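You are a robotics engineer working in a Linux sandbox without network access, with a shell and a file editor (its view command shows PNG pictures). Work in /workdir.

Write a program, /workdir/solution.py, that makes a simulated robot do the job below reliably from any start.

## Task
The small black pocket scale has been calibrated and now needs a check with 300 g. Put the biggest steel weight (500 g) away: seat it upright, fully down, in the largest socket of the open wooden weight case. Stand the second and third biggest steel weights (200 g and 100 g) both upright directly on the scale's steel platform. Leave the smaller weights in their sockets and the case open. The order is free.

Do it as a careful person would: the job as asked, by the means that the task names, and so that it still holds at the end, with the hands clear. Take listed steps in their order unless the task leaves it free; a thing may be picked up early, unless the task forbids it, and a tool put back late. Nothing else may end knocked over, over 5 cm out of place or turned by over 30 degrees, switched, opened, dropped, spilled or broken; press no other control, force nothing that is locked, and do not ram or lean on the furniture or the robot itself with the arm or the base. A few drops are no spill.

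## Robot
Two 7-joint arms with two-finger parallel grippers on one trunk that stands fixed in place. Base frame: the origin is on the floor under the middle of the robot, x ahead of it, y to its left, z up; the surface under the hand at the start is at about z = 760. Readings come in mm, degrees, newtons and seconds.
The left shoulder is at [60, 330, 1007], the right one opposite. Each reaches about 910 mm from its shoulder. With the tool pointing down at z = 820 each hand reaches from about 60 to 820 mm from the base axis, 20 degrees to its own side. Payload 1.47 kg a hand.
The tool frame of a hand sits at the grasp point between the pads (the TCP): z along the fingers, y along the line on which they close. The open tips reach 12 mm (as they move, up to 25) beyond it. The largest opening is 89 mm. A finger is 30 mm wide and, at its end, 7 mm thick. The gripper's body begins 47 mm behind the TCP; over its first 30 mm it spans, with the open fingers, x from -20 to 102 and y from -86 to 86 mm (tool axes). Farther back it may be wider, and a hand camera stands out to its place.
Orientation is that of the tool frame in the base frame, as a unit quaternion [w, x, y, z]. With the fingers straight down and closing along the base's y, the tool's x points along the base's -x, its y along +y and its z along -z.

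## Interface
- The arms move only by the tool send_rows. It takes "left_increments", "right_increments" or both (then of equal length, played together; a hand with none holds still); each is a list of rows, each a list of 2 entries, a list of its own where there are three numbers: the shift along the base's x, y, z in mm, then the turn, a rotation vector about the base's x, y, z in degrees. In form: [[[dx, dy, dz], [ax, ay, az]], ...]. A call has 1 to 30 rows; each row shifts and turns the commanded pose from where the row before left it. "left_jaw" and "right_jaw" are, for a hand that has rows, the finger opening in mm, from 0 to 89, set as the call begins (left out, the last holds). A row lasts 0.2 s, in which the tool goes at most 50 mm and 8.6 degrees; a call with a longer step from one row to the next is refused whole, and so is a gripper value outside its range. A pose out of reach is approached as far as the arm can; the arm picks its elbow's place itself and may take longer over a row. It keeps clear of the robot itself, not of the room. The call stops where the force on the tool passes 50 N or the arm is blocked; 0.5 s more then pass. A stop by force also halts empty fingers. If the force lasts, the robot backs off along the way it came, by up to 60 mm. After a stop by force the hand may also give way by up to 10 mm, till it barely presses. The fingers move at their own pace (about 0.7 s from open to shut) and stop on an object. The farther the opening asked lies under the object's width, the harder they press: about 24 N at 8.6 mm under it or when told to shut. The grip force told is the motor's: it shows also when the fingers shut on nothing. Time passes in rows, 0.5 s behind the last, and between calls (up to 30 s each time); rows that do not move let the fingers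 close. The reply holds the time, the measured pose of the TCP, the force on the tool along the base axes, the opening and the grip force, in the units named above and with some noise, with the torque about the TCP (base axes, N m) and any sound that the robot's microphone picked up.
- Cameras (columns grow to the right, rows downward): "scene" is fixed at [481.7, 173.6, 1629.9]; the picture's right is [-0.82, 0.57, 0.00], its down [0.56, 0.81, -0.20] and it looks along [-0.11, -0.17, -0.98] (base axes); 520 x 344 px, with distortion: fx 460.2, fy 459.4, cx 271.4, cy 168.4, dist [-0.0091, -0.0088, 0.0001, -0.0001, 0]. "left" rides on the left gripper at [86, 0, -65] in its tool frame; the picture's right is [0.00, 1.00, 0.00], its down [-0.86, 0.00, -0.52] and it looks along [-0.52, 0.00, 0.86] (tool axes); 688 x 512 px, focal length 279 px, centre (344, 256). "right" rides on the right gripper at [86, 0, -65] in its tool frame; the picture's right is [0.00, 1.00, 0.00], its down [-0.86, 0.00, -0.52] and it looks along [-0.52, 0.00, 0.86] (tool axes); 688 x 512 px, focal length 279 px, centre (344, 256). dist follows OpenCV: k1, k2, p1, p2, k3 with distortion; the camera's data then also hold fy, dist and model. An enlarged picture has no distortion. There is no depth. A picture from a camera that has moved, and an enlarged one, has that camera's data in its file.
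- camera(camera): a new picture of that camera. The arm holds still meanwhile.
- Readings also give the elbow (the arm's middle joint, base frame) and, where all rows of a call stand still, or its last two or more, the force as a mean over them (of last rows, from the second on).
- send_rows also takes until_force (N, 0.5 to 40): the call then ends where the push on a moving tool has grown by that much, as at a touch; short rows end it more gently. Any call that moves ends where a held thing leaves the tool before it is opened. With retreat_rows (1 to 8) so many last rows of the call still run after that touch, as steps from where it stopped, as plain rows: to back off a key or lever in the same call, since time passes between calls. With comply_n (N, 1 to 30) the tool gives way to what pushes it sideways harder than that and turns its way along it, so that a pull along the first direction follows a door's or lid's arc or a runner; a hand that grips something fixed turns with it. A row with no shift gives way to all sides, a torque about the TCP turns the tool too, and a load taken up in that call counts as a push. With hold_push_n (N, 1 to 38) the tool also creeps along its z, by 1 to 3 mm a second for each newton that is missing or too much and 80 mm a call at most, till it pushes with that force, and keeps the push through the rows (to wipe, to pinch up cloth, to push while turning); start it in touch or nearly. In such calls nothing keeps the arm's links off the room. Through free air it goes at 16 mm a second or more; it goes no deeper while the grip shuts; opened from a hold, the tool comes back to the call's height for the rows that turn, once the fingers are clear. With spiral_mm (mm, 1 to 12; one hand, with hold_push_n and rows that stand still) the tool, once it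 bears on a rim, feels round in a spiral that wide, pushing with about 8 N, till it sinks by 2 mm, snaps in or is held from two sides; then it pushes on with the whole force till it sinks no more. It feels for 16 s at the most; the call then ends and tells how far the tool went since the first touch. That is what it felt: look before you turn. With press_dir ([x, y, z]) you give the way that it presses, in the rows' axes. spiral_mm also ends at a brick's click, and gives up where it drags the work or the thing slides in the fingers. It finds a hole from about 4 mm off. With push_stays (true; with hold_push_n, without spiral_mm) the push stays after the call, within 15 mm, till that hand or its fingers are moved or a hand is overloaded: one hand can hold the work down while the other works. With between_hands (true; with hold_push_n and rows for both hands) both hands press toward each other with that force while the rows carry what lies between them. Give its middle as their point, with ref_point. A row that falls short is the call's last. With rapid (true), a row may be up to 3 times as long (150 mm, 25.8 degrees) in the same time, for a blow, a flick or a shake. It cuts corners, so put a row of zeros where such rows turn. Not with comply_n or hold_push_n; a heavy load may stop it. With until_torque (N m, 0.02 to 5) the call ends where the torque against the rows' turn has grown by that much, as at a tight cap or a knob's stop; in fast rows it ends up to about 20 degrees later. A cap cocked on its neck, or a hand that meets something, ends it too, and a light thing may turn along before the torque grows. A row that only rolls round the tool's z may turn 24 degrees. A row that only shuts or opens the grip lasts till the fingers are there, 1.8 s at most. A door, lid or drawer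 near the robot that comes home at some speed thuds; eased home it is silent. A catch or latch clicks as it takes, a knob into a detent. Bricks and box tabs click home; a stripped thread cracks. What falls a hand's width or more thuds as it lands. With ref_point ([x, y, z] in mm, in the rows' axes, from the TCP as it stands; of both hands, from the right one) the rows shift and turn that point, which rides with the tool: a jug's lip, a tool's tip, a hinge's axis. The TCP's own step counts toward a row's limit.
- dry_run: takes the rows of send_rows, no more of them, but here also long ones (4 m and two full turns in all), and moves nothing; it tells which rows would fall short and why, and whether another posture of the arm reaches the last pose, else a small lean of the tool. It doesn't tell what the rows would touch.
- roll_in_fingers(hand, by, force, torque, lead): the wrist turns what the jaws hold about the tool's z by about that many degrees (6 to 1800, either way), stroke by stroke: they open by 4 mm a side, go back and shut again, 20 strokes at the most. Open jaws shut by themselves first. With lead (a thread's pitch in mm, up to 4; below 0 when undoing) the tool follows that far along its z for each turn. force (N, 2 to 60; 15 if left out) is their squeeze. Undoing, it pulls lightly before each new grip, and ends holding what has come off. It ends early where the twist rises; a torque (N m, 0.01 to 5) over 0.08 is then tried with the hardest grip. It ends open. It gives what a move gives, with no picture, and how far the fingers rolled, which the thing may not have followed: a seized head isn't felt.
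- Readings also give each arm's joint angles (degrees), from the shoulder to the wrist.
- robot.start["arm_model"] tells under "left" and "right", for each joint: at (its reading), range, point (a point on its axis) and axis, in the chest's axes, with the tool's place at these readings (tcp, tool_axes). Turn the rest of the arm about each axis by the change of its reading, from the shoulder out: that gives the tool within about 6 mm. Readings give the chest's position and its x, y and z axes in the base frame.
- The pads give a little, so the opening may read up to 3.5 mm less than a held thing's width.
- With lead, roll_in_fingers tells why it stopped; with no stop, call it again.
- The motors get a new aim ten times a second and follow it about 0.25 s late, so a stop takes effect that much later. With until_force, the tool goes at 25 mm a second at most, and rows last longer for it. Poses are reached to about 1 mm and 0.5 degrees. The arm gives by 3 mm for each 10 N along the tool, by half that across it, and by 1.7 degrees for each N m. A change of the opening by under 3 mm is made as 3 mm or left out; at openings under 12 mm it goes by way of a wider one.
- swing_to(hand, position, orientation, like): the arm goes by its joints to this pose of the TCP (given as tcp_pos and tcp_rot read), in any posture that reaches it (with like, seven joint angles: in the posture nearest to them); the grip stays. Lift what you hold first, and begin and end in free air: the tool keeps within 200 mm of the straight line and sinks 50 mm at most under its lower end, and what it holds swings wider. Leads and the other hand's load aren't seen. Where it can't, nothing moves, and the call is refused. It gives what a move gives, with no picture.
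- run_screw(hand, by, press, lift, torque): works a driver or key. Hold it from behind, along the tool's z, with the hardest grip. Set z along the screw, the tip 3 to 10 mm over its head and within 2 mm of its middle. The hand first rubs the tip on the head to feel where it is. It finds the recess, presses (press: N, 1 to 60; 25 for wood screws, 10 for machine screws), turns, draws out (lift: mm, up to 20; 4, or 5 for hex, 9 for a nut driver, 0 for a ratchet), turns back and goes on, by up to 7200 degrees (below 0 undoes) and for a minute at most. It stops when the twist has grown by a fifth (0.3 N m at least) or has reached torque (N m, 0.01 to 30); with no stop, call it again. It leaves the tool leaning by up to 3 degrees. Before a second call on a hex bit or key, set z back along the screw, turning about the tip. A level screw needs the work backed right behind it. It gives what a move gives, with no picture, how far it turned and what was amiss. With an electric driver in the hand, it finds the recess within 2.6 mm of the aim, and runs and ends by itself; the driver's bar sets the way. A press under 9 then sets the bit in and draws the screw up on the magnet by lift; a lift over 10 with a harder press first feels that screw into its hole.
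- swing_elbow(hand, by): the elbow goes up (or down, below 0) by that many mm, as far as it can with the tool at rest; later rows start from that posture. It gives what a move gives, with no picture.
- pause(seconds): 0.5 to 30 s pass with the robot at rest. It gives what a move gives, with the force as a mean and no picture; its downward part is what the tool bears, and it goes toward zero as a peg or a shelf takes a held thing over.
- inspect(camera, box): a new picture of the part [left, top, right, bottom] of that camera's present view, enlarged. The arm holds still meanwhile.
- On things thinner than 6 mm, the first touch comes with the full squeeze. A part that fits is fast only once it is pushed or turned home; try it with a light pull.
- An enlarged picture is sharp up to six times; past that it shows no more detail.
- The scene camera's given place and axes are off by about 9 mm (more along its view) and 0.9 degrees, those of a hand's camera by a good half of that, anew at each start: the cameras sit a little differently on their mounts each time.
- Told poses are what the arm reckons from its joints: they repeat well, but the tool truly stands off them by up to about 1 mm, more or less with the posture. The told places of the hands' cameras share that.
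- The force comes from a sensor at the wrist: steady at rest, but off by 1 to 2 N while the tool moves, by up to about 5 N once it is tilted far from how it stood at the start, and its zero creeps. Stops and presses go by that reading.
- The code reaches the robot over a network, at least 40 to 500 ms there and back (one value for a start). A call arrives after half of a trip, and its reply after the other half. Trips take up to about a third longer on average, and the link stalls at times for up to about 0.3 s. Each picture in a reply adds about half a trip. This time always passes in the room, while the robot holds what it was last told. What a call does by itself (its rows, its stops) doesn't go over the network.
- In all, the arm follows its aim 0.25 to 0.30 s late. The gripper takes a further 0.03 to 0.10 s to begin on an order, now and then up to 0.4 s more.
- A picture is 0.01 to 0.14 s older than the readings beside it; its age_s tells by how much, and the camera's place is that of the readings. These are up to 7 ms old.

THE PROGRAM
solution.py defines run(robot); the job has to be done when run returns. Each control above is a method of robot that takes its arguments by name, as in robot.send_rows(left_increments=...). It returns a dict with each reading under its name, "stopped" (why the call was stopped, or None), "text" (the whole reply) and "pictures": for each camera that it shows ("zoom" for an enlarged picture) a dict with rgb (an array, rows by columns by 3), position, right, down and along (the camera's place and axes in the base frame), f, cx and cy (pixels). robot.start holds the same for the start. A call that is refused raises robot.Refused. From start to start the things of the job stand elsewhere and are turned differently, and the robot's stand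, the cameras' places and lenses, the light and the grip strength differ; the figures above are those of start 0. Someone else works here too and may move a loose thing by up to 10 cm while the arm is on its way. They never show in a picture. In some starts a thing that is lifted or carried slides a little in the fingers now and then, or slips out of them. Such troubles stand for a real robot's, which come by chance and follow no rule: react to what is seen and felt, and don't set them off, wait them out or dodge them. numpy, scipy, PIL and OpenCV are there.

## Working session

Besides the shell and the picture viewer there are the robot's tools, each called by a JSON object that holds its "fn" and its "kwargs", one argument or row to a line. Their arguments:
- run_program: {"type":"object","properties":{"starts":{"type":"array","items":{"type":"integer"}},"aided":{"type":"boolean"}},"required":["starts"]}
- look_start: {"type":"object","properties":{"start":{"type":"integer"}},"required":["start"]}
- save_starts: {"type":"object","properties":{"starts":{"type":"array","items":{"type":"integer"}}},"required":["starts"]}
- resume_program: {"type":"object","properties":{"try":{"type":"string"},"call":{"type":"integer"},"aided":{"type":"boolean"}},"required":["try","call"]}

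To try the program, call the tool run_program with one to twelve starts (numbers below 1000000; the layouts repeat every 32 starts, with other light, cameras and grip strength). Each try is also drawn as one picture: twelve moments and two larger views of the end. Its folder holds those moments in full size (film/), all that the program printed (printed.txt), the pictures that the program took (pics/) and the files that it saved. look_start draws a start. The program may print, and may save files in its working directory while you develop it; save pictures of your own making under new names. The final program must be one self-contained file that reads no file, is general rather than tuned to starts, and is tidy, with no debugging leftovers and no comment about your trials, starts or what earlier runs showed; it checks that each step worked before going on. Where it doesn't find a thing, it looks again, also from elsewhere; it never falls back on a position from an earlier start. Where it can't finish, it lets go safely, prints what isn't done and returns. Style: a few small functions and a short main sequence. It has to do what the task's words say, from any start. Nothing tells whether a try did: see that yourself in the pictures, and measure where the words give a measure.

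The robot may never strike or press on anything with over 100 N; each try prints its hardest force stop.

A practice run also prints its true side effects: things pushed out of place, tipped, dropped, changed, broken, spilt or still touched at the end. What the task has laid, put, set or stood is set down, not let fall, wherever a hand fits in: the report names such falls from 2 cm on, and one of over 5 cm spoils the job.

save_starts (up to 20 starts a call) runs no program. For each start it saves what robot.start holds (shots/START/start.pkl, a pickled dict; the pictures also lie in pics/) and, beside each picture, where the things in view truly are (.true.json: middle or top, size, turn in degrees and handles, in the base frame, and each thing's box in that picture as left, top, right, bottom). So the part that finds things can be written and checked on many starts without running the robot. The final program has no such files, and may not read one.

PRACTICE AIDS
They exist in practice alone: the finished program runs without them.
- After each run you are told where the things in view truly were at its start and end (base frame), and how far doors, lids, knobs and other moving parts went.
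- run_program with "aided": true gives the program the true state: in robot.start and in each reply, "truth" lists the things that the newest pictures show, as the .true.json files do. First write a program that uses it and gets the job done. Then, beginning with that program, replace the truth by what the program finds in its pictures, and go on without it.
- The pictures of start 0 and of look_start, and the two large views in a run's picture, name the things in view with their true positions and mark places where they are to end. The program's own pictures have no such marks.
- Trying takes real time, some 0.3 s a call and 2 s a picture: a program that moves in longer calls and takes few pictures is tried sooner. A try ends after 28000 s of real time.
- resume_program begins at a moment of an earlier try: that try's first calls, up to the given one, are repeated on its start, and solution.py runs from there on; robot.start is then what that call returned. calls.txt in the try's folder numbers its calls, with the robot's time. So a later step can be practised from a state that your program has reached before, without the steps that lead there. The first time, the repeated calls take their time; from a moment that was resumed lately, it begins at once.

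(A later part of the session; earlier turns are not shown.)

{"fn": "run_program", "kwargs": {
  "starts": [1268,1200,1167,1003,1334,1370],
  "aided": true
}}

```text
start 1268: the program ran to its end; ended at 370 s after 207 calls; force stops 0; side effects: none; picture: runs/034_start1268/film.png
truly, at the start (base frame, mm): calibration weight middle [584.0, 258.0, 814.0], turned -90.0 degrees; five hundred gram socket top [573.0, 87.0, 766.0], turned -90.0 degrees; two hundred gram weight middle [573.0, 40.0, 790.0], turned -109.0 degrees; pocket scale platform top [584.0, 258.0, 781.0], turned -90.0 degrees; hundred gram weight middle [573.0, 1.0, 788.0], turned -98.0 degrees; fifty gram weight middle [573.0, -33.0, 787.0], turned -87.0 degrees; twenty gram weight middle [573.0, -63.0, 787.0], turned -76.0 degrees; weight case lid middle [641.0, -12.0, 820.0], turned to 92.0 degrees (shut 0.0, open 92.0); twenty gram weight middle [573.0, -90.0, 787.0], turned -65.0 degrees; case hook middle [531.0, 5.0, 775.0], turned to 70.0 degrees (shut 0.0, open 70.0); ten gram weight middle [573.0, -116.0, 787.0], turned -54.0 degrees; weight case middle [570.0, -12.0, 773.0], turned -90.0 degrees; tare key middle [521.0, 238.0, 780.0], slid to -0.0 (shut 0.0, open 1.0); mode key middle [528.0, 238.0, 779.0], slid to -0.0 (shut 0.0, open 1.0); power key middle [534.0, 238.0, 779.0], slid to -0.0 (shut 0.0, open 1.0); pocket scale middle [570.0, 258.0, 771.0], turned -90.0 degrees
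truly, at the end (base frame, mm): calibration weight middle [574.0, 87.0, 799.0], turned -90.0 degrees; five hundred gram socket top [573.0, 87.0, 766.0], turned -90.0 degrees; two hundred gram weight middle [603.0, 259.0, 806.0], turned -110.0 degrees; pocket scale platform top [584.0, 258.0, 781.0], turned -90.0 degrees; hundred gram weight middle [566.0, 259.0, 801.0], turned -98.0 degrees; mode key middle [528.0, 238.0, 779.0], slid to -0.0 (shut 0.0, open 1.0); power key middle [534.0, 238.0, 779.0], slid to -0.0 (shut 0.0, open 1.0); tare key middle [521.0, 238.0, 779.0], slid to -0.0 (shut 0.0, open 1.0); pocket scale middle [570.0, 258.0, 771.0], turned -90.0 degrees; weighing dish middle [705.0, 425.0, 771.0], turned -90.0 degrees; case hook middle [531.0, 5.0, 775.0], turned to 70.0 degrees (shut 0.0, open 70.0); weight case lid middle [641.0, -12.0, 820.0], turned to 92.0 degrees (shut 0.0, open 92.0); weight case middle [570.0, -12.0, 773.0], turned -90.0 degrees; fifty gram weight middle [573.0, -34.0, 787.0], turned -87.0 degrees; twenty gram weight middle [573.0, -63.0, 787.0], turned -76.0 degrees; small weighing dish middle [800.0, 425.0, 768.0], turned -90.0 degrees
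truly, parts that move: weight case lid turns from 0 (shut) to 92 (open) degrees: 92 at the start, 92 to 92 on the way, 92 at the end; case hook turns from 0 (shut) to 70 (open) degrees: 70 at the start, 70 to 70 on the way, 70 at the end; tare key slides from 0 (shut) to 1 (open) mm: -0 at the start, -0 to -0 on the way, -0 at the end; mode key slides from 0 (shut) to 1 (open) mm: -0 at the start, -0 to -0 on the way, -0 at the end; power key slides from 0 (shut) to 1 (open) mm: -0 at the start, -0 to -0 on the way, -0 at the end; left work table drawer slides from 0 (shut) to 661 (open) mm: 0 at the start, 0 to 0 on the way, 0 at the end; tester slider slides from 0 (shut) to 20 (open) mm: 0 at the start, 0 to 0 on the way, 0 at the end; right work table drawer slides from 0 (shut) to 661 (open) mm: 0 at the start, 0 to 0 on the way, 0 at the end
The 500 g weight: it slipped in the fingers.
The 500 g weight: it slipped in the fingers.
The 200 g weight: it slipped in the fingers.
Done.

start 1200: the program ran to its end; ended at 337 s after 172 calls; force stops 0; side effects: none; picture: runs/034_start1200/film.png
truly, at the start (base frame, mm): calibration weight middle [684.0, 80.0, 814.0], turned -90.0 degrees; five hundred gram socket top [673.0, -91.0, 766.0], turned -90.0 degrees; two hundred gram weight middle [673.0, -138.0, 790.0], turned -109.0 degrees; pocket scale platform top [684.0, 80.0, 781.0], turned -90.0 degrees; hundred gram weight middle [673.0, -178.0, 788.0], turned -98.0 degrees; pocket scale middle [670.0, 80.0, 771.0], turned -90.0 degrees
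truly, at the end (base frame, mm): calibration weight middle [673.0, -91.0, 799.0], turned -83.0 degrees; five hundred gram socket top [673.0, -91.0, 766.0], turned -90.0 degrees; two hundred gram weight middle [703.0, 81.0, 806.0], turned -109.0 degrees; pocket scale platform top [684.0, 80.0, 781.0], turned -90.0 degrees; hundred gram weight middle [665.0, 80.0, 801.0], turned -97.0 degrees; power key middle [634.0, 60.0, 779.0], slid to -0.0 (shut 0.0, open 1.0); mode key middle [628.0, 60.0, 779.0], slid to -0.0 (shut 0.0, open 1.0); tare key middle [621.0, 60.0, 779.0], slid to -0.0 (shut 0.0, open 1.0); pocket scale middle [670.0, 80.0, 771.0], turned -90.0 degrees; case hook middle [632.0, -173.0, 775.0], turned to 70.0 degrees (shut 0.0, open 70.0); weighing dish middle [805.0, 275.0, 771.0], turned -90.0 degrees; weight case lid middle [741.0, -190.0, 820.0], turned to 92.0 degrees (shut 0.0, open 92.0); weight case middle [670.0, -190.0, 773.0], turned -90.0 degrees; fifty gram weight middle [673.0, -212.0, 787.0], turned -87.0 degrees; twenty gram weight middle [673.0, -241.0, 787.0], turned -76.0 degrees; woven mat middle [930.0, -20.0, 761.0], its own corners [[765.0, 210.0, 761.0], [765.0, -250.0, 761.0], [1095.0, -250.0, 761.0], [1095.0, 210.0, 761.0]], 100% lying open
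truly, parts that move: case hook turns from 0 (shut) to 70 (open) degrees: 70 at the start, 70 to 70 on the way, 70 at the end; weight case lid turns from 0 (shut) to 92 (open) degrees: 92 at the start, 92 to 92 on the way, 92 at the end; tare key slides from 0 (shut) to 1 (open) mm: -0 at the start, -0 to -0 on the way, -0 at the end; mode key slides from 0 (shut) to 1 (open) mm: -0 at the start, -0 to -0 on the way, -0 at the end; power key slides from 0 (shut) to 1 (open) mm: -0 at the start, -0 to -0 on the way, -0 at the end; left work table drawer slides from 0 (shut) to 661 (open) mm: 0 at the start, 0 to 0 on the way, 0 at the end; tester slider slides from 0 (shut) to 20 (open) mm: 0 at the start, 0 to 0 on the way, 0 at the end; right work table drawer slides from 0 (shut) to 661 (open) mm: 0 at the start, 0 to 0 on the way, 0 at the end
The 500 g weight: it slipped in the fingers.
The 500 g weight: it did not go all the way down.
The 500 g weight: it slipped in the fingers.
Done.

start 1167: the program ran to its end; ended at 451 s after 250 calls; force stops 0; side effects: none; picture: runs/034_start1167/film.png
truly, at the start (base frame, mm): calibration weight middle [417.0, 150.0, 814.0], turned -90.0 degrees; five hundred gram socket top [406.0, -21.0, 766.0], turned -90.0 degrees; two hundred gram weight middle [406.0, -68.0, 790.0], turned -109.0 degrees; pocket scale platform top [417.0, 150.0, 781.0], turned -90.0 degrees; hundred gram weight middle [406.0, -107.0, 788.0], turned -98.0 degrees; weight case lid middle [474.0, -120.0, 820.0], turned to 92.0 degrees (shut 0.0, open 92.0); fifty gram weight middle [406.0, -142.0, 787.0], turned -87.0 degrees; twenty gram weight middle [406.0, -171.0, 787.0], turned -76.0 degrees; twenty gram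 weight middle [406.0, -198.0, 787.0], turned -65.0 degrees; weight case middle [403.0, -120.0, 773.0], turned -90.0 degrees; ten gram weight middle [406.0, -224.0, 787.0], turned -54.0 degrees; case hook middle [364.0, -103.0, 775.0], turned to 70.0 degrees (shut 0.0, open 70.0); power key middle [367.0, 130.0, 779.0], slid to -0.0 (shut 0.0, open 1.0); mode key middle [361.0, 130.0, 779.0], slid to -0.0 (shut 0.0, open 1.0); pocket scale middle [403.0, 150.0, 771.0], turned -90.0 degrees; tare key middle [354.0, 130.0, 779.0], slid to -0.0 (shut 0.0, open 1.0)
truly, at the end (base frame, mm): calibration weight middle [406.0, -22.0, 799.0], turned -3.0 degrees; five hundred gram socket top [406.0, -21.0, 766.0], turned -90.0 degrees; two hundred gram weight middle [436.0, 150.0, 806.0], turned -113.0 degrees; pocket scale platform top [417.0, 150.0, 781.0], turned -90.0 degrees; hundred gram weight middle [400.0, 150.0, 801.0], turned -98.0 degrees; power key middle [367.0, 130.0, 779.0], slid to -0.0 (shut 0.0, open 1.0); mode key middle [361.0, 130.0, 779.0], slid to -0.0 (shut 0.0, open 1.0); tare key middle [354.0, 130.0, 779.0], slid to -0.0 (shut 0.0, open 1.0); pocket scale middle [403.0, 150.0, 771.0], turned -90.0 degrees; case hook middle [364.0, -103.0, 775.0], turned to 70.0 degrees (shut 0.0, open 70.0); weight case lid middle [473.0, -120.0, 820.0], turned to 92.0 degrees (shut 0.0, open 92.0); weight case middle [403.0, -120.0, 773.0], turned -90.0 degrees; fifty gram weight middle [406.0, -142.0, 787.0], turned -87.0 degrees; twenty gram weight middle [406.0, -171.0, 787.0], turned -76.0 degrees; twenty gram weight middle [406.0, -198.0, 787.0], turned -65.0 degrees; wash bowl middle [500.0, -555.0, 788.0], turned -90.0 degrees
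truly, parts that move: weight case lid turns from 0 (shut) to 92 (open) degrees: 92 at the start, 92 to 92 on the way, 92 at the end; case hook turns from 0 (shut) to 70 (open) degrees: 70 at the start, 70 to 70 on the way, 70 at the end; power key slides from 0 (shut) to 1 (open) mm: -0 at the start, -0 to -0 on the way, -0 at the end; mode key slides from 0 (shut) to 1 (open) mm: -0 at the start, -0 to -0 on the way, -0 at the end; tare key slides from 0 (shut) to 1 (open) mm: -0 at the start, -0 to -0 on the way, -0 at the end; left work table drawer slides from 0 (shut) to 661 (open) mm: 0 at the start, 0 to 0 on the way, 0 at the end; tester slider slides from 0 (shut) to 20 (open) mm: 0 at the start, 0 to 0 on the way, 0 at the end
The 500 g weight: it slipped in the fingers.
The 500 g weight: it slipped in the fingers.
The 500 g weight: it did not go all the way down.
The 500 g weight: it did not go all the way down.
The 500 g weight: it did not go all the way down.
The 200 g weight: it slipped in the fingers.
The 100 g weight: it slipped in the fingers.
The 100 g weight: it slipped in the fingers.
Done.

start 1003: the program ran to its end; ended at 382 s after 201 calls; force stops 0; side effects: none; picture: runs/034_start1003/film.png
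truly, at the start (base frame, mm): calibration weight middle [634.0, 271.0, 814.0], turned -90.0 degrees; five hundred gram socket top [623.0, 100.0, 766.0], turned -90.0 degrees; two hundred gram weight middle [623.0, 53.0, 790.0], turned -109.0 degrees; pocket scale platform top [634.0, 271.0, 781.0], turned -90.0 degrees; hundred gram weight middle [623.0, 14.0, 788.0], turned -98.0 degrees; case hook middle [581.0, 18.0, 775.0], turned to 70.0 degrees (shut 0.0, open 70.0); fifty gram weight middle [623.0, -20.0, 787.0], turned -87.0 degrees; twenty gram weight middle [623.0, -50.0, 787.0], turned -76.0 degrees; twenty gram weight middle [623.0, -77.0, 787.0], turned -65.0 degrees; weight case middle [620.0, 1.0, 773.0], turned -90.0 degrees; ten gram weight middle [623.0, -103.0, 787.0], turned -54.0 degrees; weight case lid middle [691.0, 1.0, 820.0], turned to 92.0 degrees (shut 0.0, open 92.0); tare key middle [571.0, 251.0, 779.0], slid to -0.0 (shut 0.0, open 1.0); mode key middle [578.0, 251.0, 780.0], slid to -0.0 (shut 0.0, open 1.0); power key middle [584.0, 251.0, 780.0], slid to -0.0 (shut 0.0, open 1.0); pocket scale middle [620.0, 271.0, 771.0], turned -90.0 degrees
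truly, at the end (base frame, mm): calibration weight middle [624.0, 100.0, 799.0], turned -86.0 degrees; five hundred gram socket top [623.0, 100.0, 766.0], turned -90.0 degrees; two hundred gram weight middle [651.0, 271.0, 806.0], turned -109.0 degrees; pocket scale platform top [634.0, 271.0, 781.0], turned -90.0 degrees; hundred gram weight middle [615.0, 271.0, 801.0], turned -98.0 degrees; power key middle [584.0, 251.0, 779.0], slid to -0.0 (shut 0.0, open 1.0); mode key middle [578.0, 251.0, 779.0], slid to -0.0 (shut 0.0, open 1.0); tare key middle [571.0, 251.0, 779.0], slid to -0.0 (shut 0.0, open 1.0); pocket scale middle [620.0, 271.0, 771.0], turned -90.0 degrees; weighing dish middle [755.0, 425.0, 771.0], turned -90.0 degrees; case hook middle [581.0, 18.0, 775.0], turned to 70.0 degrees (shut 0.0, open 70.0); weight case lid middle [691.0, 1.0, 820.0], turned to 92.0 degrees (shut 0.0, open 92.0); weight case middle [620.0, 1.0, 773.0], turned -90.0 degrees; fifty gram weight middle [623.0, -20.0, 787.0], turned -87.0 degrees; small weighing dish middle [850.0, 425.0, 768.0], turned -90.0 degrees; twenty gram weight middle [623.0, -50.0, 787.0], turned -76.0 degrees
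truly, parts that move: case hook turns from 0 (shut) to 70 (open) degrees: 70 at the start, 70 to 70 on the way, 70 at the end; weight case lid turns from 0 (shut) to 92 (open) degrees: 92 at the start, 92 to 92 on the way, 92 at the end; tare key slides from 0 (shut) to 1 (open) mm: -0 at the start, -0 to -0 on the way, -0 at the end; mode key slides from 0 (shut) to 1 (open) mm: -0 at the start, -0 to -0 on the way, -0 at the end; power key slides from 0 (shut) to 1 (open) mm: -0 at the start, -0 to -0 on the way, -0 at the end; tester slider slides from 0 (shut) to 20 (open) mm: 0 at the start, 0 to 0 on the way, 0 at the end; right work table drawer slides from 0 (shut) to 661 (open) mm: 0 at the start, 0 to 0 on the way, 0 at the end
The 500 g weight: it slipped in the fingers.
The 500 g weight: it was not there at the last look.
The 500 g weight: it slipped in the fingers.
Done.

start 1334: the program ran to its end; ended at 304 s after 183 calls; force stops 0; side effects: none; picture: runs/034_start1334/film.png
truly, at the start (base frame, mm): calibration weight middle [534.0, 55.0, 814.0], turned -90.0 degrees; five hundred gram socket top [523.0, -116.0, 766.0], turned -90.0 degrees; two hundred gram weight middle [523.0, -163.0, 790.0], turned -109.0 degrees; pocket scale platform top [534.0, 55.0, 781.0], turned -90.0 degrees; hundred gram weight middle [523.0, -202.0, 788.0], turned -98.0 degrees; tare key middle [471.0, 35.0, 779.0], slid to -0.0 (shut 0.0, open 1.0); mode key middle [478.0, 35.0, 779.0], slid to -0.0 (shut 0.0, open 1.0); power key middle [484.0, 35.0, 780.0], slid to -0.0 (shut 0.0, open 1.0); pocket scale middle [520.0, 55.0, 771.0], turned -90.0 degrees; case hook middle [481.0, -198.0, 775.0], turned to 70.0 degrees (shut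 0.0, open 70.0); fifty gram weight middle [523.0, -236.0, 787.0], turned -87.0 degrees; weight case lid middle [591.0, -215.0, 820.0], turned to 92.0 degrees (shut 0.0, open 92.0); twenty gram weight middle [523.0, -266.0, 787.0], turned -76.0 degrees; weight case middle [520.0, -215.0, 773.0], turned -90.0 degrees; twenty gram weight middle [523.0, -293.0, 787.0], turned -65.0 degrees; weighing dish middle [655.0, 325.0, 771.0], turned -90.0 degrees
truly, at the end (base frame, mm): calibration weight middle [523.0, -115.0, 799.0], turned -88.0 degrees; five hundred gram socket top [523.0, -116.0, 766.0], turned -90.0 degrees; two hundred gram weight middle [552.0, 56.0, 806.0], turned -110.0 degrees; pocket scale platform top [534.0, 55.0, 781.0], turned -90.0 degrees; hundred gram weight middle [516.0, 55.0, 801.0], turned -98.0 degrees; mode key middle [478.0, 35.0, 779.0], slid to -0.0 (shut 0.0, open 1.0); power key middle [484.0, 35.0, 779.0], slid to -0.0 (shut 0.0, open 1.0); tare key middle [471.0, 35.0, 779.0], slid to -0.0 (shut 0.0, open 1.0); pocket scale middle [520.0, 55.0, 771.0], turned -90.0 degrees; case hook middle [481.0, -198.0, 775.0], turned to 70.0 degrees (shut 0.0, open 70.0); weight case lid middle [591.0, -215.0, 820.0], turned to 92.0 degrees (shut 0.0, open 92.0); weight case middle [520.0, -215.0, 773.0], turned -90.0 degrees; fifty gram weight middle [523.0, -237.0, 787.0], turned -87.0 degrees; woven mat middle [780.0, 30.0, 761.0], its own corners [[615.0, 260.0, 761.0], [615.0, -200.0, 761.0], [945.0, -200.0, 761.0], [945.0, 260.0, 761.0]], 100% lying open; twenty gram weight middle [523.0, -266.0, 787.0], turned -76.0 degrees; weighing dish middle [655.0, 325.0, 771.0], turned -90.0 degrees
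truly, parts that move: tare key slides from 0 (shut) to 1 (open) mm: -0 at the start, -0 to -0 on the way, -0 at the end; mode key slides from 0 (shut) to 1 (open) mm: -0 at the start, -0 to -0 on the way, -0 at the end; power key slides from 0 (shut) to 1 (open) mm: -0 at the start, -0 to -0 on the way, -0 at the end; case hook turns from 0 (shut) to 70 (open) degrees: 70 at the start, 70 to 70 on the way, 70 at the end; weight case lid turns from 0 (shut) to 92 (open) degrees: 92 at the start, 92 to 92 on the way, 92 at the end; tester slider slides from 0 (shut) to 20 (open) mm: 0 at the start, 0 to 0 on the way, 0 at the end; left work table drawer slides from 0 (shut) to 661 (open) mm: 0 at the start, 0 to 0 on the way, 0 at the end
The 500 g weight: it slipped in the fingers.
The 500 g weight: it slipped in the fingers.
Done.

start 1370: the program ran to its end; ended at 372 s after 185 calls; force stops 0; side effects: none; picture: runs/034_start1370/film.png
truly, at the start (base frame, mm): calibration weight middle [534.0, 289.0, 814.0], turned -90.0 degrees; five hundred gram socket top [523.0, 118.0, 766.0], turned -90.0 degrees; two hundred gram weight middle [523.0, 71.0, 790.0], turned -109.0 degrees; pocket scale platform top [534.0, 289.0, 781.0], turned -90.0 degrees; hundred gram weight middle [523.0, 32.0, 788.0], turned -98.0 degrees; tare key middle [471.0, 269.0, 779.0], slid to -0.0 (shut 0.0, open 1.0); mode key middle [478.0, 269.0, 779.0], slid to -0.0 (shut 0.0, open 1.0); power key middle [484.0, 269.0, 780.0], slid to -0.0 (shut 0.0, open 1.0); pocket scale middle [520.0, 289.0, 771.0], turned -90.0 degrees; weight case lid middle [591.0, 19.0, 820.0], turned to 92.0 degrees (shut 0.0, open 92.0); twenty gram weight middle [523.0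, -32.0, 787.0], turned -76.0 degrees; fifty gram weight middle [523.0, -2.0, 787.0], turned -87.0 degrees; twenty gram weight middle [523.0, -59.0, 787.0], turned -65.0 degrees; ten gram weight middle [523.0, -85.0, 787.0], turned -54.0 degrees; case hook middle [481.0, 36.0, 775.0], turned to 70.0 degrees (shut 0.0, open 70.0); weight case middle [520.0, 19.0, 773.0], turned -90.0 degrees
truly, at the end (base frame, mm): calibration weight middle [523.0, 118.0, 799.0], turned -176.0 degrees; five hundred gram socket top [523.0, 118.0, 766.0], turned -90.0 degrees; two hundred gram weight middle [551.0, 289.0, 806.0], turned -109.0 degrees; pocket scale platform top [534.0, 289.0, 781.0], turned -90.0 degrees; hundred gram weight middle [516.0, 289.0, 801.0], turned -98.0 degrees; mode key middle [478.0, 269.0, 779.0], slid to -0.0 (shut 0.0, open 1.0); power key middle [484.0, 269.0, 779.0], slid to -0.0 (shut 0.0, open 1.0); tare key middle [471.0, 269.0, 779.0], slid to -0.0 (shut 0.0, open 1.0); pocket scale middle [520.0, 289.0, 771.0], turned -90.0 degrees; case hook middle [481.0, 36.0, 775.0], turned to 70.0 degrees (shut 0.0, open 70.0); weighing dish middle [655.0, 475.0, 771.0], turned -90.0 degrees; weight case lid middle [591.0, 19.0, 820.0], turned to 92.0 degrees (shut 0.0, open 92.0); weight case middle [520.0, 19.0, 773.0], turned -90.0 degrees; fifty gram weight middle [523.0, -3.0, 787.0], turned -87.0 degrees; twenty gram weight middle [523.0, -32.0, 787.0], turned -76.0 degrees; woven mat middle [780.0, 180.0, 761.0], its own corners [[615.0, 410.0, 761.0], [615.0, -50.0, 761.0], [945.0, -50.0, 761.0], [945.0, 410.0, 761.0]], 100% lying open
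truly, parts that move: tare key slides from 0 (shut) to 1 (open) mm: -0 at the start, -0 to -0 on the way, -0 at the end; mode key slides from 0 (shut) to 1 (open) mm: -0 at the start, -0 to -0 on the way, -0 at the end; power key slides from 0 (shut) to 1 (open) mm: -0 at the start, -0 to -0 on the way, -0 at the end; weight case lid turns from 0 (shut) to 92 (open) degrees: 92 at the start, 92 to 92 on the way, 92 at the end; case hook turns from 0 (shut) to 70 (open) degrees: 70 at the start, 70 to 70 on the way, 70 at the end; tester slider slides from 0 (shut) to 20 (open) mm: 0 at the start, 0 to 0 on the way, 0 at the end
The 500 g weight: it slipped in the fingers.
The 500 g weight: it slipped in the fingers.
Done.
```

```bash
cd /workdir/dev && python final.py; wc -l /workdir/solution.py; ls /workdir/runs | tail -20
```

```text
outline unused vars {'view'}
log [] lines 934 long []
934 /workdir/solution.py
027_start1167
027_start1200
027_start1235
027_start1268
027_start1301
027_start1334
027_start1370
028_start1268
028_start1334
029_start1334
030_start1334
031_start1268
032_start1268
033_start1268
034_start1003
034_start1167
034_start1200
034_start1268
034_start1334
034_start1370
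```

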